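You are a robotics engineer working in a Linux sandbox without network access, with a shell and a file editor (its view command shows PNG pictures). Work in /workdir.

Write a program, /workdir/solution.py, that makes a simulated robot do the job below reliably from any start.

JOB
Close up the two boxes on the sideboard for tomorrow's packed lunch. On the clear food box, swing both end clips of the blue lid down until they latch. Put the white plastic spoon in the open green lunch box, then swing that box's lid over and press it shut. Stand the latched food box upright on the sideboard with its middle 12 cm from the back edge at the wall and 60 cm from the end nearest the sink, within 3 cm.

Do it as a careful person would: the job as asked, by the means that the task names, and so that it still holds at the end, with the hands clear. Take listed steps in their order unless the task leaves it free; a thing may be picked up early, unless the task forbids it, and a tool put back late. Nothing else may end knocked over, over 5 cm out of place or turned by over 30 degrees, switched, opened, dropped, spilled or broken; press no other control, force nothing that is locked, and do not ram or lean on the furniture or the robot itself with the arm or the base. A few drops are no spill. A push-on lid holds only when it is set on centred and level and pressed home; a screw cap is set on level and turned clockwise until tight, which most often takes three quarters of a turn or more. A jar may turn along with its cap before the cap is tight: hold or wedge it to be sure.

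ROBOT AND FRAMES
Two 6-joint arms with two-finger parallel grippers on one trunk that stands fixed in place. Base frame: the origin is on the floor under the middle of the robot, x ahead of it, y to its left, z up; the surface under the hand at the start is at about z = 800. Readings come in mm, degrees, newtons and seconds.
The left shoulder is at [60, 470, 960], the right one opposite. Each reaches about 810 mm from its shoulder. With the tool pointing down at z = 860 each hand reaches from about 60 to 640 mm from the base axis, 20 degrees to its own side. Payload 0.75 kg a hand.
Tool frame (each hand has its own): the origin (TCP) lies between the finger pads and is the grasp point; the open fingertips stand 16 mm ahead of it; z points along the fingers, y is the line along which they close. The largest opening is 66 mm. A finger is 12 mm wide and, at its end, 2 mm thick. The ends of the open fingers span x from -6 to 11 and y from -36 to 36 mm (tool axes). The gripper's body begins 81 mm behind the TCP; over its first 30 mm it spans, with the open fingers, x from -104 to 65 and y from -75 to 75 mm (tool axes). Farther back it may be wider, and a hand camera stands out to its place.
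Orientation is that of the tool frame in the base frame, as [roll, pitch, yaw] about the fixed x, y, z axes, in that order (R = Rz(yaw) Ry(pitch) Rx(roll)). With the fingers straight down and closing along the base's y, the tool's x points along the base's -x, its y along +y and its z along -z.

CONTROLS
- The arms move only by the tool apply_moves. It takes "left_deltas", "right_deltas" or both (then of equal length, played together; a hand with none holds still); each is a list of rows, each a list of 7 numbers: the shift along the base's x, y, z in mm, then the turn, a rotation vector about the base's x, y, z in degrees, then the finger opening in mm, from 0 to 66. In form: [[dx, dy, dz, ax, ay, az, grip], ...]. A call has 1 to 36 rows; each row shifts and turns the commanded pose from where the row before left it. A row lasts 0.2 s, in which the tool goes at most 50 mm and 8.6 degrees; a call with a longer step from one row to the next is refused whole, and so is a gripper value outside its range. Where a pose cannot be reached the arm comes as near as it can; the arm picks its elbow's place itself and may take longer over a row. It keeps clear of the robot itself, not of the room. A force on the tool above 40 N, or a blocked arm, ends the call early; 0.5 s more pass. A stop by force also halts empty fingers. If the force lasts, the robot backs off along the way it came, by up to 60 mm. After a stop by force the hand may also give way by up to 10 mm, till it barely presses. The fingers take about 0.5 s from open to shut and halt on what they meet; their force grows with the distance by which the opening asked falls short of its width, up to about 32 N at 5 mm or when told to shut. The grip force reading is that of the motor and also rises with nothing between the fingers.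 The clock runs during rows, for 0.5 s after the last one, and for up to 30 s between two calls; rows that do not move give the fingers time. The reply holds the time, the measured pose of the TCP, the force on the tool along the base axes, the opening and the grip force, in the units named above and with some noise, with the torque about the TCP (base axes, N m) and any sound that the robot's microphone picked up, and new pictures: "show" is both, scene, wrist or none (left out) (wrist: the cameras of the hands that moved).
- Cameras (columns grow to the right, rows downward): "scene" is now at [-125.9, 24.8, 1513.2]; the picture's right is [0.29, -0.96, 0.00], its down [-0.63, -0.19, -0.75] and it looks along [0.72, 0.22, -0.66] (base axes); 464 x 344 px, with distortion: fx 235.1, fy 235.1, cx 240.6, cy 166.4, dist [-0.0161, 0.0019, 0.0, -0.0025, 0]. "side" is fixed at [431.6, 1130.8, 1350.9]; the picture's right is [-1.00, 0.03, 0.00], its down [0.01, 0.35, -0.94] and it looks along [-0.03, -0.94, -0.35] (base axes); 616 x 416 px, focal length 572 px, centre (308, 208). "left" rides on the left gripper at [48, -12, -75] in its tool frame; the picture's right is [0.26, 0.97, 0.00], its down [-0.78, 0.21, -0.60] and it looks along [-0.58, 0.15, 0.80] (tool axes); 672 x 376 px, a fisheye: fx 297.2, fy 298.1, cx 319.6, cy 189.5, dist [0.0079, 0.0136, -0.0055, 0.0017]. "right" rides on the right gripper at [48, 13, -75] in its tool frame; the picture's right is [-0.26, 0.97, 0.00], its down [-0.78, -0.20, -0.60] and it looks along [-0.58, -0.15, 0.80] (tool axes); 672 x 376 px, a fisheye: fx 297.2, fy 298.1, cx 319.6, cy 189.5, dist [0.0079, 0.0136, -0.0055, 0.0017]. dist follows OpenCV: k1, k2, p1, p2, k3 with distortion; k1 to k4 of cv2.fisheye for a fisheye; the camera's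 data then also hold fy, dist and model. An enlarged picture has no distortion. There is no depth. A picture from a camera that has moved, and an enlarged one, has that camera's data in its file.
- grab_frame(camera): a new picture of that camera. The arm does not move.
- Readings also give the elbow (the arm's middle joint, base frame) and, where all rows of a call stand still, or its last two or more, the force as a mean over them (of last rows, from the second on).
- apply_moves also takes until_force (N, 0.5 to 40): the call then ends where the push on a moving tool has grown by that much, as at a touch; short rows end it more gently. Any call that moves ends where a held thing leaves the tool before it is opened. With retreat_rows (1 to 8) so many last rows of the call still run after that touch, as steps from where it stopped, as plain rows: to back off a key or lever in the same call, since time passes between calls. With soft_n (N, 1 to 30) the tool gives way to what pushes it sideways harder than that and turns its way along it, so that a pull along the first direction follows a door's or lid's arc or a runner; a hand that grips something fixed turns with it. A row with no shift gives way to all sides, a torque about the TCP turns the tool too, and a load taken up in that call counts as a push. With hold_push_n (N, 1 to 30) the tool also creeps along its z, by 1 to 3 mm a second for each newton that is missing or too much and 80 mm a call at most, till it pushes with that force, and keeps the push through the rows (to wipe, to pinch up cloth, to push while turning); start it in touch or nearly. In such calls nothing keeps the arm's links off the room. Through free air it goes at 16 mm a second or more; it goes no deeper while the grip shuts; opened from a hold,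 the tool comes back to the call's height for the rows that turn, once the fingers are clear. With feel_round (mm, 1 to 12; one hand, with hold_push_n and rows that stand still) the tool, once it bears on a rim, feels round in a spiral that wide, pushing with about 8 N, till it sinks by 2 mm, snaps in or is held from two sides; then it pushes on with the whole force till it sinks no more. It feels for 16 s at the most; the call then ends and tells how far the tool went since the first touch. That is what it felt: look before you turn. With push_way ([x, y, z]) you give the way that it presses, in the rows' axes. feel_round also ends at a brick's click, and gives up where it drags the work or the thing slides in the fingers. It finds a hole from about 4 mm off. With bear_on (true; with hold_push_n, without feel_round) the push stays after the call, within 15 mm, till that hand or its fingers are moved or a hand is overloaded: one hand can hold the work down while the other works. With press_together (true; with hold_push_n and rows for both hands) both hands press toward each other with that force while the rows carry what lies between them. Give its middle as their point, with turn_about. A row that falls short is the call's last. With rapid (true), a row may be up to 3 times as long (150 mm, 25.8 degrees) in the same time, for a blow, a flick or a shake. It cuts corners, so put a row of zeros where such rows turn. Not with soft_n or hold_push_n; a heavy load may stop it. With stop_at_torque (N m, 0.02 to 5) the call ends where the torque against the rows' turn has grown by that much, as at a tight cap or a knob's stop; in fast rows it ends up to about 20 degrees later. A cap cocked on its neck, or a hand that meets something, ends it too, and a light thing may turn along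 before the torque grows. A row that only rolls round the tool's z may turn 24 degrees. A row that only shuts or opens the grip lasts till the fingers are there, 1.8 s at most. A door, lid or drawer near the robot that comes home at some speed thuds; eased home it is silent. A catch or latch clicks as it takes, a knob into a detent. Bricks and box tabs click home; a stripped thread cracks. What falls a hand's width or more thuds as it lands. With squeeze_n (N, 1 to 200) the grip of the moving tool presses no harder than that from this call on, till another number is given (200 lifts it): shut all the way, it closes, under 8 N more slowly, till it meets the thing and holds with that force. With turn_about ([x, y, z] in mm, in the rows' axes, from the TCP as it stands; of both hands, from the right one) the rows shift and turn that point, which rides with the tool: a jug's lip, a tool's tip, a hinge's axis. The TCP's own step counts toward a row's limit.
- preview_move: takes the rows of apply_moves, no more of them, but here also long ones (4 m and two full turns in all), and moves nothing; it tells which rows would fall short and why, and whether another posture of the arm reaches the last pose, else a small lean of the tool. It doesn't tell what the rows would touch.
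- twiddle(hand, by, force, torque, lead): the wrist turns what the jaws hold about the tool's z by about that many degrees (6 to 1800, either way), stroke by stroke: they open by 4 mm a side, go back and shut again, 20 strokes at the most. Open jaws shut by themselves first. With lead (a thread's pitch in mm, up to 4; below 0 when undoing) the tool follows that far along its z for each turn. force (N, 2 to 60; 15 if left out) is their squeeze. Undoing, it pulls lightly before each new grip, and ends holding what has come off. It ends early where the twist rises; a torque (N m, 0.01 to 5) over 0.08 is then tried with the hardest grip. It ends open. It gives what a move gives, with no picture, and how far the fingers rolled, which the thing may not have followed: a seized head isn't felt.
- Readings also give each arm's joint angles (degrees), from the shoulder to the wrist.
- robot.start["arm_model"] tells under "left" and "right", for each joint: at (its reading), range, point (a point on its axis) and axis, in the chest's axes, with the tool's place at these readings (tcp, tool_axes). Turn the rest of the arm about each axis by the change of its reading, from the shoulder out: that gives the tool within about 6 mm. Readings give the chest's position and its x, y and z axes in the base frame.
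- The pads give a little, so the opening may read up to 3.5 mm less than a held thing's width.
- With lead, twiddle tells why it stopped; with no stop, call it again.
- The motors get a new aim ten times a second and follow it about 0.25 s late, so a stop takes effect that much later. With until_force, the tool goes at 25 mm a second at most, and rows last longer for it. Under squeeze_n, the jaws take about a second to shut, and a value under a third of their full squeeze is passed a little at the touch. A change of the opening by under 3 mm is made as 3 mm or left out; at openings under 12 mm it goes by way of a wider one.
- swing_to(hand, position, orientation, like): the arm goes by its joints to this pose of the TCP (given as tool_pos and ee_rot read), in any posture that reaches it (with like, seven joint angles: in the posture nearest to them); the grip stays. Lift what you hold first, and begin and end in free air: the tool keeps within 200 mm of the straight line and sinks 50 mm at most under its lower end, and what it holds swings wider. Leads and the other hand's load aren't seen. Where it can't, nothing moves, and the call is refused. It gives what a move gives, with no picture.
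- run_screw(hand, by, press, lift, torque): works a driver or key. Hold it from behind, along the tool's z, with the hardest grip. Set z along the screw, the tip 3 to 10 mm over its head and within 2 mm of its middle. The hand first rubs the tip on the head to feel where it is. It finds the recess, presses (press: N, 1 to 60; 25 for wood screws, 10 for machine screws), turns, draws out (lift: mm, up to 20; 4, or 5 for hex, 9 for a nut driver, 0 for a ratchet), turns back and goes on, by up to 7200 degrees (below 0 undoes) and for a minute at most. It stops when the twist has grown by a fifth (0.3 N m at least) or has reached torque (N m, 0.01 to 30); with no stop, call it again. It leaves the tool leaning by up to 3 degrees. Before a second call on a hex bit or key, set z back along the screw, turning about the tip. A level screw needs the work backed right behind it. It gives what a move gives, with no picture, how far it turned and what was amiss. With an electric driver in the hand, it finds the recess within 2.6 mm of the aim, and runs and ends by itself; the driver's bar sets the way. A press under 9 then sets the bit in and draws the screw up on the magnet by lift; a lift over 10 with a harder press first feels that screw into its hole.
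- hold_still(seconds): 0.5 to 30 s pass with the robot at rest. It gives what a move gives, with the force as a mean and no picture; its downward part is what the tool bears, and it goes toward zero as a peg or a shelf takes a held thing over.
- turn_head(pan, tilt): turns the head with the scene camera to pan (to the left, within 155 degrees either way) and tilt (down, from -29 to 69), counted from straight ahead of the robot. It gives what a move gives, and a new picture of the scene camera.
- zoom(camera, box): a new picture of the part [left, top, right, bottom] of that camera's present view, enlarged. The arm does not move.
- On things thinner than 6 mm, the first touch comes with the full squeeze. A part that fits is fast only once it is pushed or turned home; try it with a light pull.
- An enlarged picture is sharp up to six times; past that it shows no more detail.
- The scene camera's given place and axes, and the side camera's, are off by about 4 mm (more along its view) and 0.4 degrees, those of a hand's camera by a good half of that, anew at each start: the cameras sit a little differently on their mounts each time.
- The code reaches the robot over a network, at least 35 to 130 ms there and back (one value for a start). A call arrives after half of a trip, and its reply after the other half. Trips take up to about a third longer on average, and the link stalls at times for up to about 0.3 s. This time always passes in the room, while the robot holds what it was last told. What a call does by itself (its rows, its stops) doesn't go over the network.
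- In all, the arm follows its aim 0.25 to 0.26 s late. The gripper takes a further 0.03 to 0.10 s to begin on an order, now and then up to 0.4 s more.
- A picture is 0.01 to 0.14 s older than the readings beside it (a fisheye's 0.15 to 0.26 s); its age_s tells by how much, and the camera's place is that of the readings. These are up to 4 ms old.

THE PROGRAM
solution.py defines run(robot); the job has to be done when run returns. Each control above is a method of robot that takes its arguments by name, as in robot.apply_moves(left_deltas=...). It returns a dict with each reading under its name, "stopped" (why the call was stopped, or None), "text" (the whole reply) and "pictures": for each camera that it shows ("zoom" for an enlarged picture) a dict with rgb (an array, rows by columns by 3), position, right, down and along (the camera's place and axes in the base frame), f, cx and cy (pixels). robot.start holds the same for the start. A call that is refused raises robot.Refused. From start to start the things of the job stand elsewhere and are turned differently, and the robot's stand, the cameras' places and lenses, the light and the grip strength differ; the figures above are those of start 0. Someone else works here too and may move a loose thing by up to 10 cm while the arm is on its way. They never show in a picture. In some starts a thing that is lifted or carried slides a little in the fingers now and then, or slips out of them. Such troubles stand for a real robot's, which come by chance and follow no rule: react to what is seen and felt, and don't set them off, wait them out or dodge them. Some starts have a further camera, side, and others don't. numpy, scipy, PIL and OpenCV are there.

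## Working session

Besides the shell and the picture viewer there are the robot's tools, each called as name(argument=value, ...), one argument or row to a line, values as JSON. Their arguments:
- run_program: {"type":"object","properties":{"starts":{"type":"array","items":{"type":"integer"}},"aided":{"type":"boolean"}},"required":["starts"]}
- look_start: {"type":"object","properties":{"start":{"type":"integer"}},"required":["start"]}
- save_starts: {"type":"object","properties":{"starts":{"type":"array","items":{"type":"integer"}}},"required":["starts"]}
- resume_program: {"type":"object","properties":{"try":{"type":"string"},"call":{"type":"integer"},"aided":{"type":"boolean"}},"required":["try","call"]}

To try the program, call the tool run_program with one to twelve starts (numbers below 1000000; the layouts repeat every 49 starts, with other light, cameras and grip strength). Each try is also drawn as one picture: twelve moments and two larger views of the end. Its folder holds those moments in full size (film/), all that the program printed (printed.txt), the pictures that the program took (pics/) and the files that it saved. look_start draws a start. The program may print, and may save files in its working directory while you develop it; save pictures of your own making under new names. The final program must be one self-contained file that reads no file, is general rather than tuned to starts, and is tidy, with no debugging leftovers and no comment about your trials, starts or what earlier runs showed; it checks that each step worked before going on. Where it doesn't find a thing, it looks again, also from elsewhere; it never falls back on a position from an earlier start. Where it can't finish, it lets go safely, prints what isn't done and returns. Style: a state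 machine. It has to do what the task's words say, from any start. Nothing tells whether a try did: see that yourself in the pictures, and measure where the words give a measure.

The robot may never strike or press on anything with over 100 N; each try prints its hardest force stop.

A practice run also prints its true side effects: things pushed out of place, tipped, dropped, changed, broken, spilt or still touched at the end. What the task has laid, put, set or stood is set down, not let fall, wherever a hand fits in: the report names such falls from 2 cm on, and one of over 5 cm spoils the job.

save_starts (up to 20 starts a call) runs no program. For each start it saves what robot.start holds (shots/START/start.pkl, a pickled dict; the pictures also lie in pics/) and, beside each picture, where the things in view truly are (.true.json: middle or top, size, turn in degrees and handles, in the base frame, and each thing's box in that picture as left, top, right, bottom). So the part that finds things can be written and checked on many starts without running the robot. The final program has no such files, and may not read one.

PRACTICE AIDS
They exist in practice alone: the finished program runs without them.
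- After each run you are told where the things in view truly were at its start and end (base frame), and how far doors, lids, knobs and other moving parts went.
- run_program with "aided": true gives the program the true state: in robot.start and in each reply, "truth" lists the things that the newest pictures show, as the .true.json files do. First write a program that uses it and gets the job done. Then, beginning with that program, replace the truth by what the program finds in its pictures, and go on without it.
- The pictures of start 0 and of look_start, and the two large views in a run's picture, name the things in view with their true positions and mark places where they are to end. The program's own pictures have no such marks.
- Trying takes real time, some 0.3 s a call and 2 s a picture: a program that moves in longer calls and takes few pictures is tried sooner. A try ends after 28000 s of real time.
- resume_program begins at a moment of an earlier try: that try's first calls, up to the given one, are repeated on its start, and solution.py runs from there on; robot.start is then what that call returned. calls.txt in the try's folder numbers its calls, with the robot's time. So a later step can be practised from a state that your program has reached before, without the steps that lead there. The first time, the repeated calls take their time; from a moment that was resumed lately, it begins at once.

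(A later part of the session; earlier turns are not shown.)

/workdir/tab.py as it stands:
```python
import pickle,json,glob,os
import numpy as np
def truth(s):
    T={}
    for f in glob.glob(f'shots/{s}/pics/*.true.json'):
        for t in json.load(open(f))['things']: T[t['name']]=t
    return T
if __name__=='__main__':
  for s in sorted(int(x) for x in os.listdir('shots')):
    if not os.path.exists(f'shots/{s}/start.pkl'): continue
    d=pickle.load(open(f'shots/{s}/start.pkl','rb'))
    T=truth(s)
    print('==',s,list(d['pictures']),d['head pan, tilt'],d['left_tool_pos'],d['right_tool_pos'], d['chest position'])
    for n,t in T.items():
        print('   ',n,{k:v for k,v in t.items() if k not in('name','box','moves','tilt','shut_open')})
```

```bash
cd /workdir; cat > tab2.py <<'E'
from tab import *
for s in sorted(int(x) for x in os.listdir('shots')):
    if not os.path.exists(f'shots/{s}/start.pkl'): continue
    d=pickle.load(open(f'shots/{s}/start.pkl','rb'))
    T=truth(s)
    f=T['food box']; l=T['lunch box']; sp=T['plastic spoon']
    print(s,'side' if 'side' in d['pictures'] else '-',d['head pan, tilt'],'F',f['centre'][:2],f['yaw'],f['size'],'L',l['centre'][:2],l['yaw'],l['size'],T['lunch box lid']['now'],'S',sp['centre'][:2],sp['yaw'],sp['size'][0],'R',[round(x) for x in d['right_tool_pos']],'Lh',[round(x) for x in d['left_tool_pos']])
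E
python3 tab2.py
python3 - <<'E'
import pickle,cv2,numpy as np,os
ims=[]
for s in range(0,12):
    d=pickle.load(open(f'/workdir/shots/{s}/start.pkl','rb'))
    im=d['pictures']['scene']['rgb'][:,:,::-1].copy()
    im=cv2.resize(im,(464,344))
    cv2.putText(im,str(s),(5,20),0,0.7,(0,255,255),2)
    ims.append(im)
cv2.imwrite('/workdir/pics/m1.png',np.vstack([np.hstack(ims[i:i+4]) for i in range(0,12,4)]))
E
```

```text
0 side [17.1, 41.6] F [450.0, -70.0] 90.0 [162.0, 90.0, 61.0] L [555.0, 191.0] -87.0 [210.0, 138.0, 43.0] 105.0 S [382.0, 255.0] -20.0 157.0 R [274, -97, 1086] Lh [312, 168, 1087]
1 side [5.4, 48.4] F [550.0, -170.0] 90.0 [162.0, 90.0, 61.0] L [609.0, 147.0] -102.0 [210.0, 138.0, 43.0] 105.0 S [419.0, 143.0] 118.0 157.0 R [307, -176, 1086] Lh [282, 67, 1086]
2 side [5.2, 55.0] F [450.0, -170.0] 90.0 [162.0, 90.0, 61.0] L [522.0, 100.0] -89.0 [210.0, 138.0, 43.0] 105.0 S [321.0, 206.0] -67.0 157.0 R [293, -745, 1084] Lh [283, 58, 1090]
3 side [13.1, 54.3] F [500.0, -120.0] 90.0 [162.0, 90.0, 61.0] L [587.0, 198.0] 88.0 [210.0, 138.0, 43.0] 105.0 S [393.0, 137.0] -139.0 157.0 R [268, -112, 1126] Lh [263, 124, 1086]
4 side [7.9, 36.6] F [550.0, -170.0] 90.0 [162.0, 90.0, 61.0] L [664.0, 181.0] -20.0 [210.0, 138.0, 43.0] 105.0 S [440.0, 218.0] 20.0 157.0 R [261, -128, 1118] Lh [270, 108, 1087]
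5 side [15.9, 54.4] F [500.0, -120.0] 90.0 [162.0, 90.0, 61.0] L [593.0, 159.0] 80.0 [210.0, 138.0, 43.0] 105.0 S [415.0, 240.0] -25.0 157.0 R [266, -117, 1087] Lh [269, 111, 1087]
6 side [1.1, 53.3] F [450.0, -170.0] 90.0 [162.0, 90.0, 61.0] L [525.0, 151.0] 97.0 [210.0, 138.0, 43.0] 105.0 S [335.0, 225.0] 1.0 157.0 R [305, -738, 1069] Lh [272, 102, 1087]
7 side [23.3, 50.4] F [450.0, -70.0] 90.0 [162.0, 90.0, 61.0] L [559.0, 163.0] -179.0 [210.0, 138.0, 43.0] 105.0 S [368.0, 388.0] -2.0 157.0 R [269, -107, 1086] Lh [263, 122, 1086]
8 side [13.5, 45.1] F [500.0, -170.0] 90.0 [162.0, 90.0, 61.0] L [540.0, 110.0] 90.0 [210.0, 138.0, 43.0] 105.0 S [379.0, 213.0] 48.0 157.0 R [305, -181, 1087] Lh [282, 69, 1087]
9 side [15.7, 40.2] F [500.0, -70.0] 90.0 [162.0, 90.0, 61.0] L [572.0, 238.0] 86.0 [210.0, 138.0, 43.0] 105.0 S [403.0, 226.0] 133.0 157.0 R [350, -691, 1068] Lh [296, 195, 1118]
10 side [2.8, 48.3] F [450.0, -170.0] 90.0 [162.0, 90.0, 61.0] L [566.0, 37.0] 5.0 [210.0, 138.0, 43.0] 105.0 S [434.0, 212.0] 18.0 157.0 R [239, -164, 1144] Lh [286, 54, 1086]
11 side [4.0, 49.9] F [500.0, -120.0] 90.0 [162.0, 90.0, 61.0] L [573.0, 178.0] -154.0 [210.0, 138.0, 43.0] 105.0 S [384.0, 106.0] 69.0 157.0 R [266, -116, 1087] Lh [274, 98, 1086]
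12 side [6.1, 50.7] F [500.0, -120.0] 90.0 [162.0, 90.0, 61.0] L [601.0, 90.0] 1.0 [210.0, 138.0, 43.0] 105.0 S [440.0, 284.0] -173.0 157.0 R [313, -724, 1080] Lh [275, 93, 1086]
13 side [11.2, 43.3] F [550.0, -170.0] 90.0 [162.0, 90.0, 61.0] L [654.0, 73.0] 152.0 [210.0, 138.0, 43.0] 105.0 S [455.0, 92.0] 118.0 157.0 R [292, -749, 1070] Lh [285, 52, 1085]
14 side [9.7, 37.6] F [450.0, -170.0] 90.0 [162.0, 90.0, 61.0] L [483.0, 25.0] 2.0 [210.0, 138.0, 43.0] 105.0 S [320.0, 111.0] -83.0 157.0 R [250, -148, 1087] Lh [279, 80, 1087]
15 side [10.5, 40.2] F [500.0, -70.0] 90.0 [162.0, 90.0, 61.0] L [573.0, 246.0] 122.0 [210.0, 138.0, 43.0] 105.0 S [375.0, 174.0] -104.0 157.0 R [343, -693, 1080] Lh [266, 116, 1108]
16 side [3.6, 56.4] F [500.0, -120.0] 90.0 [162.0, 90.0, 61.0] L [540.0, 160.0] 90.0 [210.0, 138.0, 43.0] 105.0 S [366.0, 290.0] -67.0 157.0 R [326, -718, 1071] Lh [276, 92, 1087]
17 side [3.5, 35.9] F [500.0, -120.0] 90.0 [162.0, 90.0, 61.0] L [612.0, 204.0] 37.0 [210.0, 138.0, 43.0] 105.0 S [395.0, 125.0] -96.0 157.0 R [260, -128, 1124] Lh [264, 120, 1115]
18 side [14.6, 50.7] F [500.0, -70.0] 90.0 [162.0, 90.0, 61.0] L [534.0, 127.0] 5.0 [210.0, 138.0, 43.0] 105.0 S [465.0, 309.0] -111.0 157.0 R [265, -120, 1087] Lh [271, 104, 1086]
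19 side [12.7, 42.0] F [450.0, -170.0] 90.0 [162.0, 90.0, 61.0] L [490.0, 110.0] 90.0 [210.0, 138.0, 43.0] 105.0 S [335.0, 283.0] -57.0 157.0 R [309, -170, 1087] Lh [278, 86, 1086]
20 side [10.7, 52.7] F [450.0, -170.0] 90.0 [162.0, 90.0, 61.0] L [564.0, 39.0] 3.0 [210.0, 138.0, 43.0] 105.0 S [319.0, 145.0] 94.0 157.0 R [257, -135, 1120] Lh [282, 67, 1086]
21 side [9.6, 49.7] F [450.0, -70.0] 90.0 [162.0, 90.0, 61.0] L [550.0, 199.0] 117.0 [210.0, 138.0, 43.0] 105.0 S [320.0, 237.0] 70.0 157.0 R [274, -96, 1086] Lh [308, 175, 1087]
22 side [9.1, 42.2] F [450.0, -120.0] 90.0 [162.0, 90.0, 61.0] L [548.0, 138.0] 27.0 [210.0, 138.0, 43.0] 105.0 S [351.0, 136.0] -120.0 157.0 R [265, -120, 1087] Lh [262, 125, 1107]
24 side [6.4, 37.3] F [450.0, -170.0] 90.0 [162.0, 90.0, 61.0] L [557.0, 78.0] -12.0 [210.0, 138.0, 43.0] 105.0 S [364.0, 281.0] -78.0 157.0 R [295, -744, 1085] Lh [272, 101, 1087]
25 side [2.9, 43.5] F [550.0, -170.0] 90.0 [162.0, 90.0, 61.0] L [614.0, 158.0] 64.0 [210.0, 138.0, 43.0] 105.0 S [415.0, 82.0] -96.0 157.0 R [242, -670, 1128] Lh [277, 89, 1087]
26 side [7.8, 47.8] F [500.0, -220.0] 90.0 [162.0, 90.0, 61.0] L [582.0, 18.0] -31.0 [210.0, 138.0, 43.0] 105.0 S [389.0, 227.0] 54.0 157.0 R [347, -231, 1087] Lh [279, 78, 1086]
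27 side [15.7, 48.0] F [450.0, -70.0] 90.0 [162.0, 90.0, 61.0] L [558.0, 220.0] 41.0 [210.0, 138.0, 43.0] 105.0 S [374.0, 286.0] 91.0 157.0 R [283, -62, 1086] Lh [260, 129, 1087]
29 side [9.0, 37.5] F [500.0, -170.0] 90.0 [162.0, 90.0, 61.0] L [607.0, 131.0] 88.0 [210.0, 138.0, 43.0] 105.0 S [428.0, 16.0] -121.0 157.0 R [233, -673, 1122] Lh [279, 79, 1086]
30 side [5.3, 52.1] F [500.0, -170.0] 90.0 [162.0, 90.0, 61.0] L [573.0, 103.0] -150.0 [210.0, 138.0, 43.0] 105.0 S [376.0, 243.0] -77.0 157.0 R [345, -237, 1087] Lh [272, 101, 1087]
31 side [12.9, 47.3] F [450.0, -70.0] 90.0 [162.0, 90.0, 61.0] L [511.0, 189.0] -102.0 [210.0, 138.0, 43.0] 105.0 S [320.0, 197.0] -71.0 157.0 R [339, -697, 1081] Lh [311, 170, 1087]
32 side [11.9, 45.4] F [500.0, -120.0] 90.0 [162.0, 90.0, 61.0] L [562.0, 138.0] 96.0 [210.0, 138.0, 43.0] 105.0 S [407.0, 224.0] -81.0 157.0 R [311, -170, 1087] Lh [279, 82, 1086]
33 side [5.8, 40.7] F [450.0, -70.0] 90.0 [162.0, 90.0, 61.0] L [548.0, 240.0] 92.0 [210.0, 138.0, 43.0] 105.0 S [321.0, 157.0] 105.0 157.0 R [280, -75, 1111] Lh [260, 128, 1088]
35 side [15.0, 49.0] F [500.0, -120.0] 90.0 [162.0, 90.0, 61.0] L [575.0, 127.0] -91.0 [210.0, 138.0, 43.0] 105.0 S [420.0, 318.0] -65.0 157.0 R [315, -163, 1088] Lh [316, 162, 1086]
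36 side [10.2, 45.5] F [450.0, -170.0] 90.0 [162.0, 90.0, 61.0] L [578.0, 148.0] 178.0 [210.0, 138.0, 43.0] 105.0 S [400.0, 54.0] -118.0 157.0 R [315, -163, 1088] Lh [280, 76, 1087]
37 side [4.0, 47.0] F [500.0, -170.0] 90.0 [162.0, 90.0, 61.0] L [579.0, 112.0] 149.0 [210.0, 138.0, 43.0] 105.0 S [408.0, 133.0] 91.0 157.0 R [346, -234, 1087] Lh [283, 66, 1086]
38 side [16.6, 35.9] F [500.0, -120.0] 90.0 [162.0, 90.0, 61.0] L [624.0, 176.0] 12.0 [210.0, 138.0, 43.0] 105.0 S [462.0, 238.0] 80.0 157.0 R [329, -715, 1072] Lh [256, 136, 1124]
39 side [19.0, 37.1] F [500.0, -120.0] 90.0 [162.0, 90.0, 61.0] L [600.0, 136.0] 179.0 [210.0, 138.0, 43.0] 105.0 S [403.0, 272.0] 20.0 157.0 R [321, -722, 1107] Lh [278, 82, 1086]
```

View /workdir/pics/m1.png

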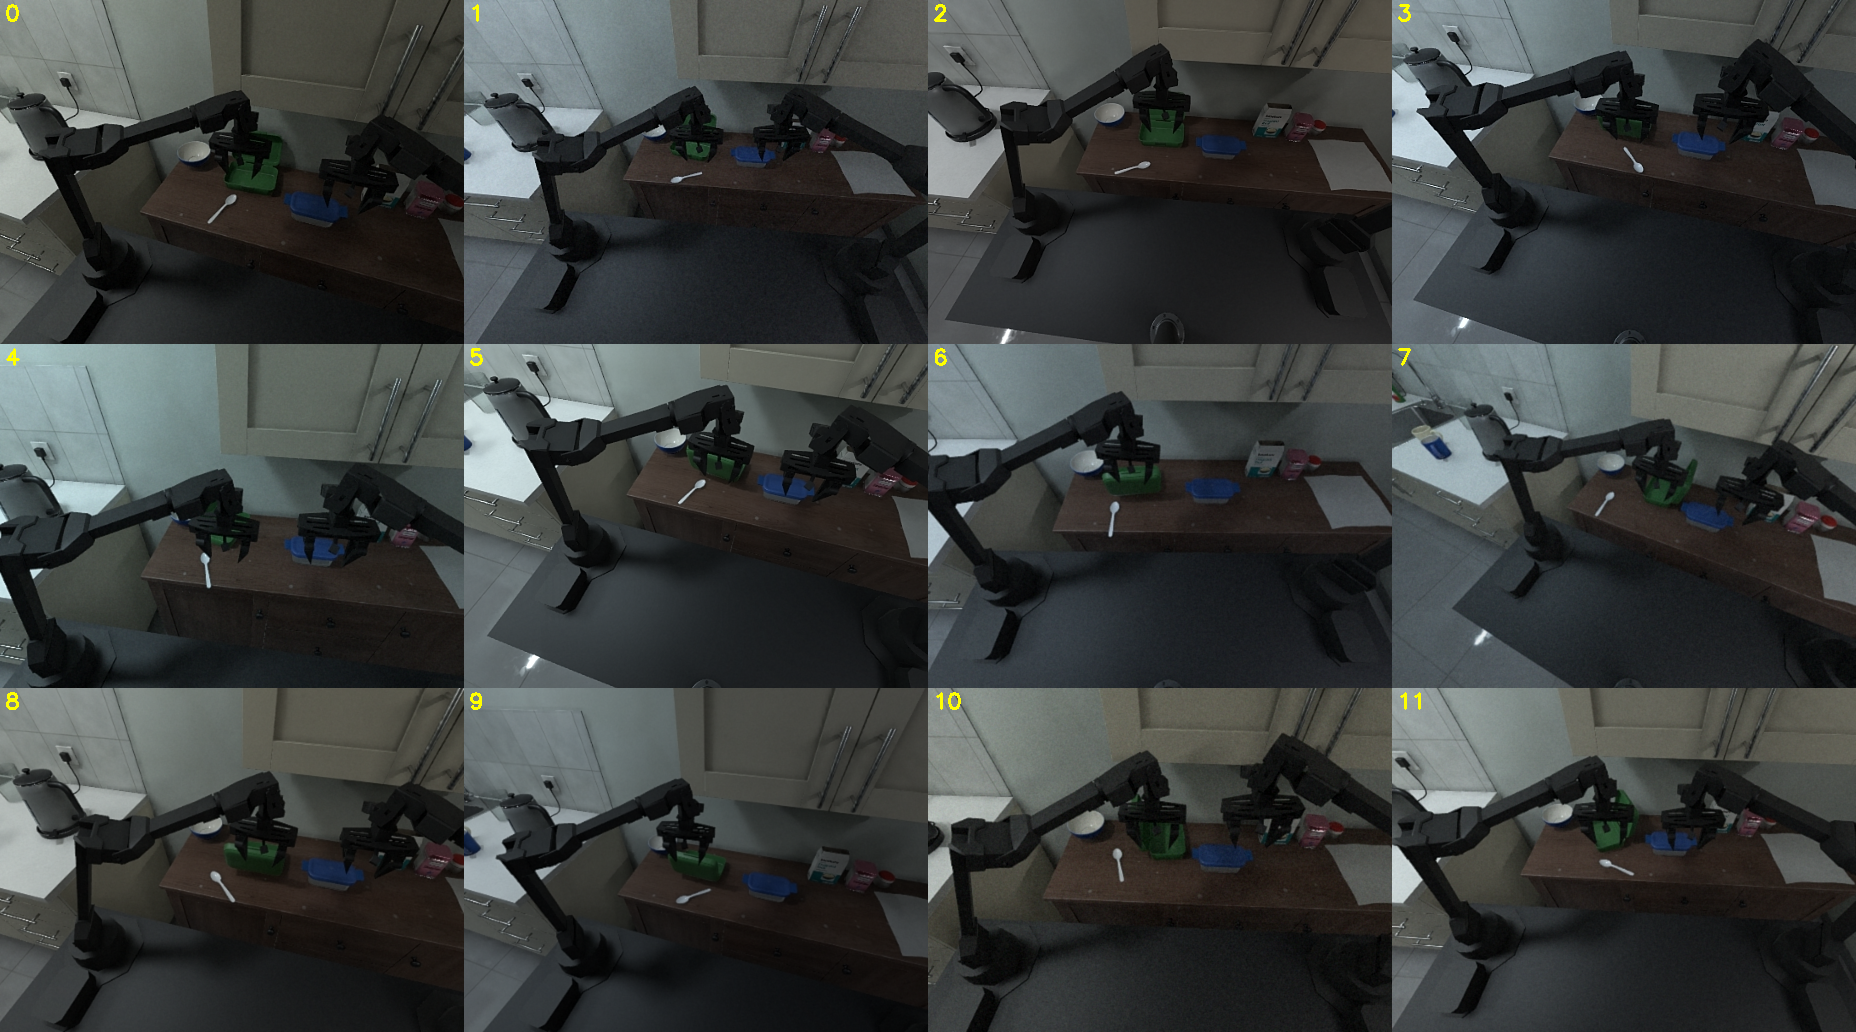

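```bash
cd /workdir; cat > solution.py <<'E'
import numpy as np, pickle, os, sys
from scipy.spatial.transform import Rotation as Ro
def run(robot):
    print(os.getcwd(), sys.version, [a for a in dir(robot) if not a.startswith('_')])
    r=robot.start
    print(r.keys())
    print(r.get('truth'))
    rows_l=[[0,20,0,0,0,0,66]]*14
    rows_r=[[0,-20,0,0,0,0,66]]*14
    r=robot.apply_moves(left_deltas=rows_l,right_deltas=rows_r,show='scene')
    print(r['text'])
    r=robot.turn_head(pan=5,tilt=48)
    print(r['text'])
    T={t['name']:t for t in r['truth']}
    for n in ['lid','lunch box','plastic spoon']:
        b=T[n]['box']; c=((b[0]+b[2])/2,(b[1]+b[3])/2-5)
        z=robot.zoom(camera='scene',box=[c[0]-45,c[1]-34,c[0]+45,c[1]+34])
        print(z['text'],{k:(v if k!='rgb' else v.shape) for k,v in z['pictures']['zoom'].items()})
    s=robot.grab_frame(camera='side')
    T={t['name']:t for t in s['truth']}
    for n in ['lid','lunch box lid','lunch box','plastic spoon']:
        b=T[n]['box']; c=((b[0]+b[2])/2,(b[1]+b[3])/2)
        z=robot.zoom(camera='side',box=[c[0]-90,c[1]-65,c[0]+90,c[1]+65])
    r=robot.apply_moves(right_deltas=[[10,18,-8,0,0,0,66]]*12+[[0,0,0,0,0,0,66]]*3,show='wrist')
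    print(r['text'])
    z=robot.zoom(camera='right',box=[200,50,520,300])
    print(z['text'],{k:(v if k!='rgb' else v.shape) for k,v in z['pictures']['zoom'].items()})
    print(robot.preview_move(right_deltas=[[400,0,0,0,0,0,66]]))
E
```

```text
(no output)
```

run_program(
  starts=[0],
  aided=true,
)

```text
start 0: the program crashed; ended at 5 s after 2 calls; force stops 0; side effects: none; picture: runs/004_start0/film.png
truly, at the start (base frame, mm): left food box clip middle [450.0, -167.0, 863.0], turned to 100.0 degrees (shut 0.0, open 100.0); right food box clip middle [450.0, 27.0, 863.0], turned to 100.0 degrees (shut 0.0, open 100.0); plastic spoon middle [382.0, 255.0, 806.0], turned -20.0 degrees; lunch box middle [555.0, 191.0, 821.0], turned -87.0 degrees; lunch box lid middle [667.0, 197.0, 910.0], turned to 105.0 degrees (shut 0.0, open 105.0); food box middle [450.0, -70.0, 830.0], turned 90.0 degrees; lid middle [450.0, -70.0, 859.0], turned 90.0 degrees; fragrant rice box middle [598.0, -310.0, 885.0], turned -90.0 degrees
truly, at the end (base frame, mm): left food box clip middle [450.0, -167.0, 863.0], turned to 100.0 degrees (shut 0.0, open 100.0); right food box clip middle [450.0, 27.0, 863.0], turned to 100.0 degrees (shut 0.0, open 100.0); plastic spoon middle [382.0, 255.0, 806.0], turned -20.0 degrees; lunch box middle [555.0, 191.0, 821.0], turned -87.0 degrees; lunch box lid middle [667.0, 197.0, 910.0], turned to 105.0 degrees (shut 0.0, open 105.0); food box middle [450.0, -70.0, 830.0], turned 90.0 degrees; lid middle [598.0, -450.0, 907.0], turned -95.0 degrees; cereal bowl middle [600.0, 470.0, 834.0], turned 90.0 degrees; fragrant rice box middle [598.0, -310.0, 885.0], turned -90.0 degrees; tea tin middle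 [598.0, -450.0, 856.0], turned -95.0 degrees; lid middle [450.0, -70.0, 859.0], turned 90.0 degrees; napkin middle [449.0, -671.0, 801.0], its own corners [[297.0, -531.0, 801.0], [309.0, -812.0, 802.0], [592.0, -806.0, 801.0], [581.0, -524.0, 801.0]], 100% lying open
truly, parts that move: left food box clip turns from 0 (shut) to 100 (open) degrees: 100 at the start, 100 to 100 on the way, 100 at the end; right food box clip turns from 0 (shut) to 100 (open) degrees: 100 at the start, 100 to 100 on the way, 100 at the end; lunch box lid turns from 0 (shut) to 105 (open) degrees: 105 at the start, 105 to 105 on the way, 105 at the end
0, 910.0], 'handles': [[669.0, 198.0, 981.0]], 'moves': 'turns', 'axis': [-0.06, 1.0, 0.0], 'pivot': [626.0, 195.0, 844.0], 'now': 105.0, 'shut_open': [0.0, 105.0]}, {'name': 'food box', 'centre': [450.0, -70.0, 830.0], 'size': [162.0, 90.0, 61.0], 'yaw': 90.0, 'tilt': 0, 'foot_top_z': [800.0, 861.0]}, {'name': 'lid', 'centre': [450.0, -70.0, 859.0], 'size': [170.0, 98.0, 17.0], 'yaw': 90.0, 'tilt': 0, 'foot_top_z': [851.0, 868.0]}, {'name': 'fragrant rice box', 'centre': [598.0, -310.0, 885.0], 'size': [115.0, 48.0, 170.0], 'yaw': -90.0, 'tilt': 0, 'foot_top_z': [800.0, 970.0]}]
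t: 3.4
left_tool_pos: [315.4, 446.2, 1088.8]
left_ee_rot: [179.9, -0.8, 179.9]
left_force: [13.2, -2.5, 6.7]
left_ft_torque: [0.05, -0.31, 0.05]
left_finger_gap: 66.0
left_gripper_force: 0.1
left_joint angles: [5.3, -18.6, 0.0, 103.8, 0.0, 95.7, 5.2]
left_elbow: [21.0, 473.9, 1263.0]
right_tool_pos: [276.5, -376.7, 1091.0]
right_ee_rot: [-179.9, -0.4, 180.0]
right_force: [10.7, 5.8, 5.9]
right_ft_torque: [0.07, -0.35, -0.05]
right_finger_gap: 66.0
right_gripper_force: 0.0
right_joint angles: [23.2, -22.8, 0.0, 106.8, 0.1, 96.4, 23.2]
right_elbow: [4.0, -494.0, 1259.9]
left joints allow a turn about the tool's z of: [180.0, -170.0]
right joints allow a turn about the tool's z of: [150.0, -190.0]
chest position: [-0.1, -0.2, 960.0]
chest axes: [[1.0, 0.0, 0.0], [0.0, 1.0, 0.0], [0.0, 0.0, 1.0]]
head pan, tilt: [17.1, 41.6]
t: 4.6
left_tool_pos: [315.7, 447.4, 1088.6]
left_ee_rot: [179.9, -0.9, 180.0]
left_force: [12.8, -3.2, 6.7]
left_ft_torque: [0.08, -0.12, 0.03]
left_finger_gap: 66.0
left_gripper_force: 0.0
left_joint angles: [5.1, -18.6, 0.0, 103.8, 0.0, 95.7, 5.0]
left_elbow: [21.0, 473.0, 1263.2]
right_tool_pos: [276.6, -377.7, 1090.8]
right_ee_rot: [-179.9, -0.4, 179.9]
right_force: [10.5, 6.2, 6.8]
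right_ft_torque: [0.05, -0.36, -0.02]
right_finger_gap: 66.0
right_gripper_force: 0.0
right_joint angles: [23.0, -22.8, 0.0, 106.9, 0.1, 96.4, 23.1]
right_elbow: [4.0, -494.0, 1259.9]
chest position: [-0.1, -0.2, 960.0]
chest axes: [[1.0, 0.0, 0.0], [0.0, 1.0, 0.0], [0.0, 0.0, 1.0]]
head pan, tilt: [5.1, 47.9]
Traceback (most recent call last):
  File "solution.py", line 16, in run
    b=T[n]['box']; c=((b[0]+b[2])/2,(b[1]+b[3])/2-5)
      ~~~~^^^^^^^
KeyError: 'box'
```

```bash
cd /workdir; ls -R runs/004_start0 | head -40; cat runs/004_start0/calls.txt; head -c 600 runs/004_start0/printed.txt; mkdir -p src; cat > src/cam.py <<'E'
import numpy as np, cv2
class Camera:
    def __init__(s,p):
        s.rgb=p.get('rgb'); s.pos=np.array(p['position'],float)
        R=np.array([p['right'],p['down'],p['along']],float)
        u,_,vt=np.linalg.svd(R); s.R=u@vt
        s.fx=p['f']; s.fy=p.get('fy',p['f']); s.cx=p['cx']; s.cy=p['cy']
        s.dist=np.array(p.get('dist',[0]*5),float); s.model=p.get('model')
    def project(s,P):
        Q=(np.asarray(P,float)-s.pos)@s.R.T
        x,y,z=Q[...,0],Q[...,1],Q[...,2]
        if s.model=='fisheye':
            r=np.hypot(x,y); th=np.arctan2(r,z); t2=th*th; k=s.dist
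            g=th*(1+t2*(k[0]+t2*(k[1]+t2*(k[2]+t2*k[3]))))/np.maximum(r,1e-9)
            u,v=x*g,y*g
        else:
            z=np.maximum(z,1e-3); a,b=x/z,y/z; r2=a*a+b*b; k1,k2,p1,p2,k3=s.dist
            g=1+r2*(k1+r2*(k2+r2*k3))
            u=a*g+2*p1*a*b+p2*(r2+2*a*a); v=b*g+p1*(r2+2*b*b)+2*p2*a*b
        return np.stack([s.fx*u+s.cx,s.fy*v+s.cy],-1)
E
cat src/cam.py > solution.py; cat >> solution.py <<'E'
def run(robot):
    rows_l=[[0,20,0,0,0,0,66]]*14
    rows_r=[[0,-20,0,0,0,0,66]]*14
    r=robot.apply_moves(left_deltas=rows_l,right_deltas=rows_r)
    r=robot.turn_head(pan=5,tilt=48)
    T={t['name']:t for t in robot.start['truth']}
    C=Camera(r['pictures']['scene'])
    for n in ['food box','lunch box','plastic spoon']:
        c=C.project(T[n]['centre']); c[1]-=5
        z=robot.zoom(camera='scene',box=[c[0]-45,c[1]-34,c[0]+45,c[1]+34])
        print(z['text'],{k:(v if k!='rgb' else v.shape) for k,v in z['pictures']['zoom'].items()})
    C=Camera(robot.start['pictures']['side'])
    for n in ['food box','lunch box lid','plastic spoon']:
        c=C.project(T[n]['centre'])
        z=robot.zoom(camera='side',box=[c[0]-90,c[1]-65,c[0]+90,c[1]+65])
    r=robot.apply_moves(right_deltas=[[10,18,-10,0,0,0,66]]*12+[[0,0,0,0,0,0,66]]*3,left_deltas=[[12,-22,-3,0,0,0,66]]*12+[[0,0,0,0,0,0,66]]*3,show='wrist')
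    print(r['text'])
    z=robot.zoom(camera='right',box=[200,50,520,300])
    print(z['text'],{k:(v if k!='rgb' else v.shape) for k,v in z['pictures']['zoom'].items()})
    z=robot.zoom(camera='left',box=[150,50,500,370])
    print(robot.preview_move(right_deltas=[[400,0,0,0,0,0,66]]))
    r=robot.turn_head(pan=5,tilt=20)
E
```

```text
runs/004_start0:
calls.txt
film
film.png
pics
printed.txt
solution.py

runs/004_start0/film:
00_0s.png
01_0s.png
02_3s.png
03_3s.png
04_3s.png
05_3s.png
06_5s.png
07_5s.png
08_5s.png
09_5s.png
10_5s.png
11_5s.png

runs/004_start0/pics:
000_left.json
000_left.png
000_right.json
000_right.png
000_scene.json
000_scene.png
000_side.json
000_side.png
001_scene.json
001_scene.png
002_scene.json
002_scene.png
1 3.4 s apply_moves
2 4.6 s turn_head
/workdir/runs/004_start0 3.13.15 (main, Aug  5 2026, 12:25:43) [GCC 15.3.0] ['Refused', 'start']
dict_keys(['stopped', 'text', 't', 'left_tool_pos', 'left_ee_rot', 'left_force', 'left_ft_torque', 'left_finger_gap', 'left_gripper_force', 'left_joint angles', 'left_elbow', 'right_tool_pos', 'right_ee_rot', 'right_force', 'right_ft_torque', 'right_finger_gap', 'right_gripper_force', 'right_joint angles', 'right_elbow', 'chest position', 'chest axes', 'head pan, tilt', 'truth', 'pictures', 'arm_model'])
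[{'name': 'left food box clip', 'centre': [450.0, -167.0, 863.0], 'moves': 'turns', 'axis': [-1
```

run_program(
  starts=[0],
  aided=true,
)

```text
start 0: the program ran to its end; ended at 9 s after 13 calls; force stops 0; side effects: none; picture: runs/005_start0/film.png
truly, at the start (base frame, mm): left food box clip middle [450.0, -167.0, 863.0], turned to 100.0 degrees (shut 0.0, open 100.0); right food box clip middle [450.0, 27.0, 863.0], turned to 100.0 degrees (shut 0.0, open 100.0); plastic spoon middle [382.0, 255.0, 806.0], turned -20.0 degrees; lunch box middle [555.0, 191.0, 821.0], turned -87.0 degrees; lunch box lid middle [667.0, 197.0, 910.0], turned to 105.0 degrees (shut 0.0, open 105.0); food box middle [450.0, -70.0, 830.0], turned 90.0 degrees; lid middle [450.0, -70.0, 859.0], turned 90.0 degrees; fragrant rice box middle [598.0, -310.0, 885.0], turned -90.0 degrees
truly, at the end (base frame, mm): left food box clip middle [450.0, -167.0, 863.0], turned to 100.0 degrees (shut 0.0, open 100.0); right food box clip middle [450.0, 27.0, 863.0], turned to 100.0 degrees (shut 0.0, open 100.0); plastic spoon middle [382.0, 255.0, 806.0], turned -20.0 degrees; lunch box middle [555.0, 191.0, 821.0], turned -87.0 degrees; lunch box lid middle [667.0, 197.0, 910.0], turned to 105.0 degrees (shut 0.0, open 105.0); food box middle [450.0, -70.0, 830.0], turned 90.0 degrees; sideboard top top [488.0, -150.0, 800.0], turned -90.0 degrees; lid middle [450.0, -70.0, 859.0], turned 90.0 degrees; fragrant rice box middle [598.0, -310.0, 885.0], turned -90.0 degrees; lid middle [598.0, -450.0, 907.0], turned -95.0 degrees; cereal bowl middle [600.0, 470.0, 834.0], turned 90.0 degrees; tea tin middle [598.0, -450.0, 856.0], turned -95.0 degrees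; top sideboard drawer middle [422.0, -150.0, 630.0], slid to 0.0 (shut 0.0, open 308.0)
truly, parts that move: left food box clip turns from 0 (shut) to 100 (open) degrees: 100 at the start, 100 to 100 on the way, 100 at the end; right food box clip turns from 0 (shut) to 100 (open) degrees: 100 at the start, 100 to 100 on the way, 100 at the end; lunch box lid turns from 0 (shut) to 105 (open) degrees: 105 at the start, 105 to 105 on the way, 105 at the end; top sideboard drawer slides from 0 (shut) to 308 (open) mm: 0 at the start, 0 to 0 on the way, 0 at the end
ay([ 0.7839, -0.2022,  0.5871]), 'along': array([ 0.5648, -0.1608, -0.8094]), 'f': 506.2, 'cx': 232.6, 'cy': 371.7, 'age_s': 0.186, 'rgb': (672, 672, 3)}
{'stopped': None, 'text': 'right hand would fall short: row 1 (row 1: the arm is stretched; short by 184.0 mm and 0.0 degrees; no clear posture reaches the last pose from here)', 'right hand would fall short': 'row 1 (row 1: the arm is stretched; short by 184.0 mm and 0.0 degrees; no clear posture reaches the last pose from here)', 'truth': [{'name': 'left food box clip', 'centre': [450.0, -167.0, 863.0], 'moves': 'turns', 'axis': [-1.0, 0.0, 0.0], 'pivot': [450.0, -156.0, 863.0], 'now': 100.0, 'shut_open': [0.0, 100.0]}, {'name': 'right food box clip', 'centre': [450.0, 27.0, 863.0], 'moves': 'turns', 'axis': [1.0, 0.0, 0.0], 'pivot': [450.0, 17.0, 863.0], 'now': 100.0, 'shut_open': [0.0, 100.0]}, {'name': 'plastic spoon', 'centre': [382.0, 255.0, 806.0], 'size': [157.0, 34.0, 12.0], 'yaw': -20.0, 'tilt': 0, 'foot_top_z': [799.0, 812.0]}, {'name': 'lunch box', 'centre': [555.0, 191.0, 821.0], 'size': [210.0, 138.0, 43.0], 'yaw': -87.0, 'tilt': 0, 'foot_top_z': [800.0, 843.0]}, {'name': 'lunch box lid', 'centre': [667.0, 197.0, 910.0], 'handles': [[669.0, 198.0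, 981.0]], 'moves': 'turns', 'axis': [-0.06, 1.0, 0.0], 'pivot': [626.0, 195.0, 844.0], 'now': 105.0, 'shut_open': [0.0, 105.0]}, {'name': 'food box', 'centre': [450.0, -70.0, 830.0], 'size': [162.0, 90.0, 61.0], 'yaw': 90.0, 'tilt': 0, 'foot_top_z': [800.0, 861.0]}, {'name': 'sideboard top', 'top': [488.0, -150.0, 800.0], 'size': [1340.0, 408.0], 'yaw': -90.0}, {'name': 'lid', 'centre': [450.0, -70.0, 859.0], 'size': [170.0, 98.0, 17.0], 'yaw': 90.0, 'tilt': 0, 'foot_top_z': [851.0, 868.0]}, {'name': 'fragrant rice box', 'centre': [598.0, -310.0, 885.0], 'size': [115.0, 48.0, 170.0], 'yaw': -90.0, 'tilt': 0, 'foot_top_z': [800.0, 970.0]}, {'name': 'lid', 'centre': [598.0, -450.0, 907.0], 'size': [82.0, 82.0, 18.0], 'yaw': -95.0, 'tilt': 0, 'foot_top_z': [898.0, 916.0]}, {'name': 'cereal bowl', 'centre': [600.0, 470.0, 834.0], 'size': [150.0, 148.0, 68.0], 'yaw': 90.0, 'tilt': 0, 'foot_top_z': [800.0, 868.0]}, {'name': 'tea tin', 'centre': [598.0, -450.0, 856.0], 'size': [74.0, 74.0, 113.0], 'yaw': -95.0, 'tilt': 0, 'foot_top_z': [800.0, 913.0]}, {'name': 'top sideboard drawer', 'centre': [422.0, -150.0, 630.0], 'handles': [[266.0, -150.0, 660.0]], 'moves': 'slides', 'axis': [-1.0, 0.0, 0.0], 'now': 0.0, 'shut_open': [0.0, 308.0]}], 'pictures': {}}
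```

```bash
cd /workdir; ls runs/005_start0/pics/*.png; cut -c1-600 runs/005_start0/printed.txt | head -50; python3 - <<'E'
import cv2,glob,numpy as np
fs=sorted(glob.glob('/workdir/runs/005_start0/pics/*zoom*.png'))
for f in fs: print(f,cv2.imread(f).shape)
ims=[cv2.resize(cv2.imread(f),(620,460)) for f in fs[:6]]
im=np.vstack([np.hstack(ims[:3]),np.hstack(ims[3:])])
im=(255*(im/255.)**0.7).astype(np.uint8)
cv2.imwrite('/workdir/pics/m2.png',im)
E
```

```text
runs/005_start0/pics/000_left.png
runs/005_start0/pics/000_right.png
runs/005_start0/pics/000_scene.png
runs/005_start0/pics/000_side.png
runs/005_start0/pics/002_scene.png
runs/005_start0/pics/003_zoom.png
runs/005_start0/pics/004_zoom.png
runs/005_start0/pics/005_zoom.png
runs/005_start0/pics/006_zoom.png
runs/005_start0/pics/007_zoom.png
runs/005_start0/pics/008_zoom.png
runs/005_start0/pics/009_left.png
runs/005_start0/pics/009_right.png
runs/005_start0/pics/010_zoom.png
runs/005_start0/pics/011_zoom.png
runs/005_start0/pics/013_scene.png
5.10 times; it has an f, cx and cy of its own {'position': array([-127.6,    6.8, 1504. ]), 'right': array([ 0.0858, -0.9963,  0.    ]), 'down': array([-0.7394, -0.0637, -0.6702]), 'along': array([ 0.6678,  0.0575, -0.7421]), 'f': 1198.5, 'cx': 59.6, 'cy': 159.0, 'age_s': 0.022, 'rgb': (348, 464, 3)}
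5.11 times; it has an f, cx and cy of its own {'position': array([-127.6,    6.8, 1504. ]), 'right': array([ 0.0858, -0.9963,  0.    ]), 'down': array([-0.7394, -0.0637, -0.6702]), 'along': array([ 0.6678,  0.0575, -0.7422]), 'f': 1201.6, 'cx': 386.0, 'cy': 272.1, 'age_s': 0.022, 'rgb': (348, 464, 3)}
5.11 times; it has an f, cx and cy of its own {'position': array([-127.6,    6.8, 1504. ]), 'right': array([ 0.0858, -0.9963,  0.    ]), 'down': array([-0.7394, -0.0637, -0.6702]), 'along': array([ 0.6678,  0.0575, -0.7422]), 'f': 1201.6, 'cx': 512.3, 'cy': 95.7, 'age_s': 0.021, 'rgb': (348, 464, 3)}
t: 7.7
left_tool_pos: [402.3, 288.9, 1068.0]
left_ee_rot: [179.7, -0.3, -179.4]
left_force: [11.3, -4.9, 8.8]
left_ft_torque: [0.14, 0.03, 0.03]
left_finger_gap: 66.0
left_gripper_force: 0.1
left_joint angles: [27.9, 5.7, 0.0, 81.4, -0.1, 93.4, 28.5]
left_elbow: [139.1, 428.2, 1253.1]
right_tool_pos: [347.8, -245.7, 1012.4]
right_ee_rot: [-179.6, -0.7, 179.9]
right_force: [12.3, 8.8, 2.8]
right_ft_torque: [0.17, -0.29, -0.03]
right_finger_gap: 66.0
right_gripper_force: 0.1
right_joint angles: [37.9, 2.2, 0.0, 96.4, 0.1, 82.2, 37.9]
right_elbow: [116.0, -426.0, 1257.0]
left joints allow a turn about the tool's z of: [200.0, -140.0]
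right joints allow a turn about the tool's z of: [130.0, -210.0]
the left wrist leant on something, up to 30 N
chest position: [-0.1, -0.1, 960.0]
chest axes: [[1.0, 0.0, 0.0], [0.0, 1.0, -0.0001], [0.0, 0.0001, 1.0]]
head pan, tilt: [4.9, 47.9]
stops so far: 1
stopped in row 10 (left hand): the arm was blocked; the commanded pose is now the measured one
1.70 times; it has an f, cx and cy of its own {'position': array([ 301.8, -233.9, 1089.9]), 'right': array([ 0.258 ,  0.966 , -0.0119]), 'down': array([ 0.7839, -0.2022,  0.5871]), 'along': array([ 0.5648, -0.1608, -0.8094]), 'f': 506.2, 'cx': 232.6, 'cy': 371.7, 'age_s': 0.186, 'rgb': (672, 672, 3)}
{'stopped': None, 'text': 'right hand would fall short: row 1 (row 1: the arm is stretched; short by 184.0 mm and 0.0 degrees; no clear posture reaches the last pose from here)', 'right hand would fall short': 'row 1 (row 1: the arm is stretched; short by 184.0 mm and 0.0 degrees; no clear posture reaches the last pose from here)', 'truth': [{'name': 'left food box clip', 'centre': [450.0, -167.0, 863.0], 'moves': 'turns', 'axis': [-1.0, 0.0, 0.0], 'pivot': [450.0, -156.0, 863.0], 'now': 100.0, 'shut_open': [0.0, 100.0]}, {'name': 'right food box clip', 'centre': [450.0, 27.0, 863.0], 'moves':
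/workdir/runs/005_start0/pics/003_zoom.png (348, 464, 3)
/workdir/runs/005_start0/pics/004_zoom.png (348, 464, 3)
/workdir/runs/005_start0/pics/005_zoom.png (348, 464, 3)
/workdir/runs/005_start0/pics/006_zoom.png (416, 616, 3)
/workdir/runs/005_start0/pics/007_zoom.png (416, 616, 3)
/workdir/runs/005_start0/pics/008_zoom.png (416, 616, 3)
/workdir/runs/005_start0/pics/010_zoom.png (672, 672, 3)
/workdir/runs/005_start0/pics/011_zoom.png (672, 672, 3)
```

View /workdir/pics/m2.png

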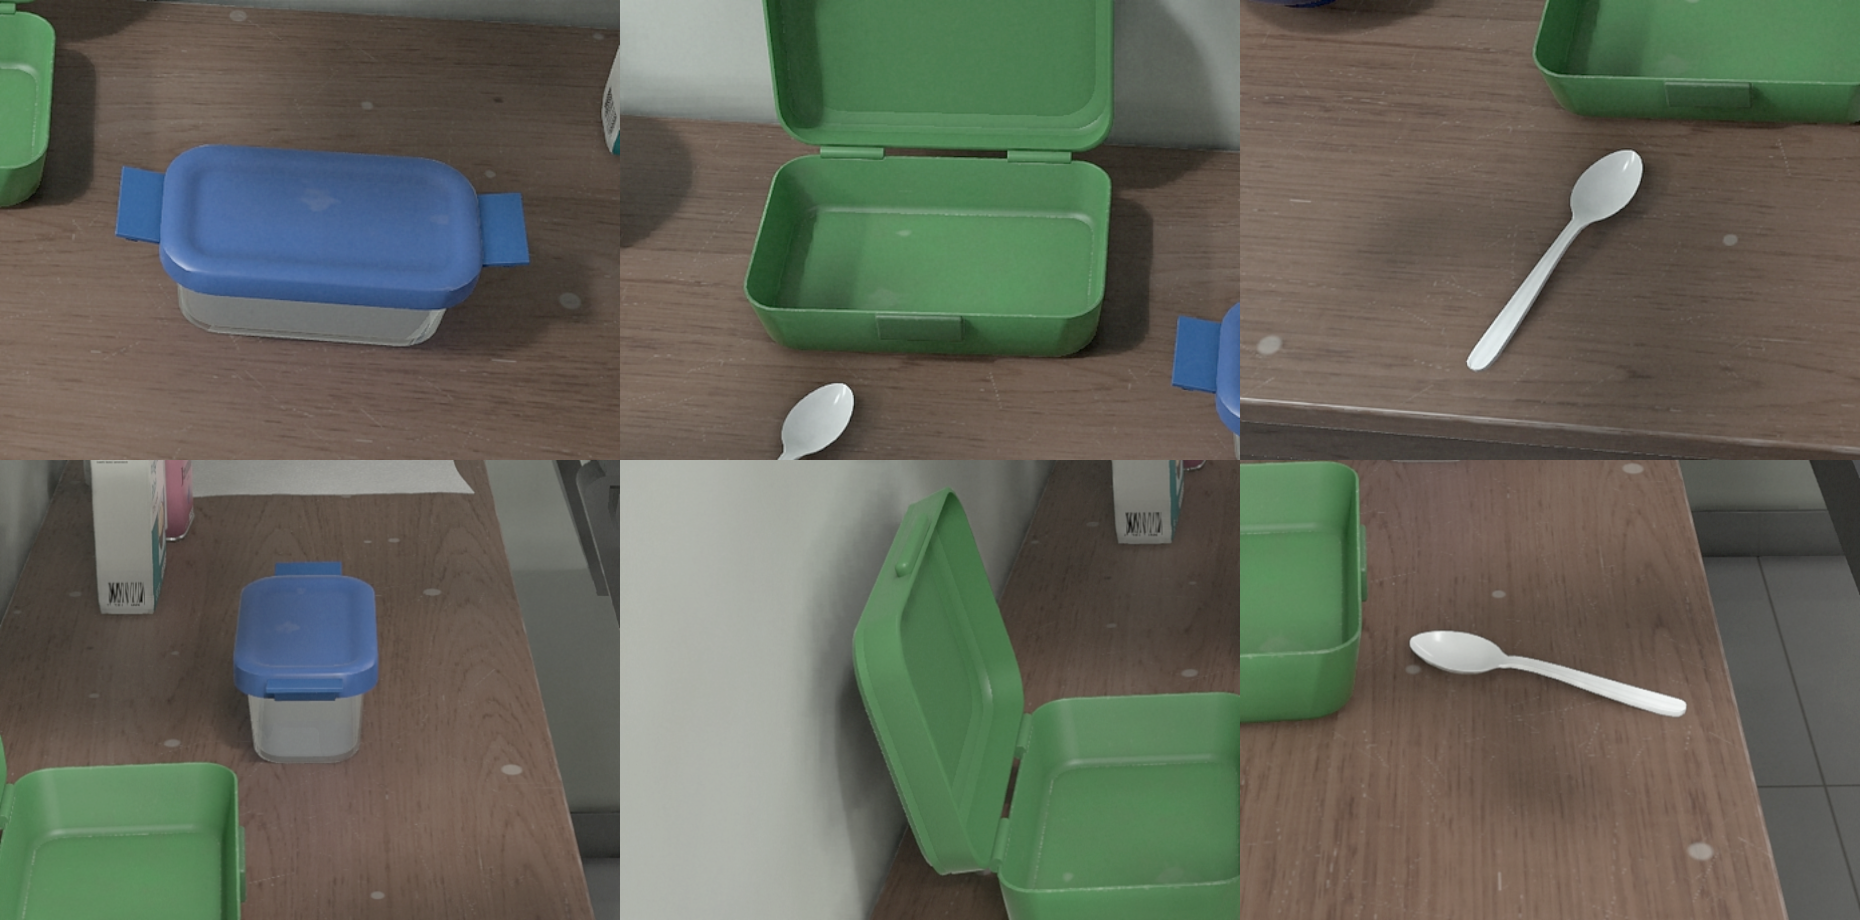

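```bash
cd /workdir; python3 - <<'E'
import cv2,glob,numpy as np
p='/workdir/runs/005_start0/pics/'
g=lambda f:(255*(cv2.imread(p+f)/255.)**0.7).astype(np.uint8)
a=np.hstack([g('009_left.png'),g('009_right.png')])
b=np.hstack([g('010_zoom.png'),g('011_zoom.png')])
cv2.imwrite('/workdir/pics/m2.png',np.vstack([a,b]))
cv2.imwrite('/workdir/pics/m3.png',cv2.resize(g('013_scene.png'),None,fx=2.5,fy=2.5,interpolation=cv2.INTER_CUBIC))
E
```

```text
(no output)
```

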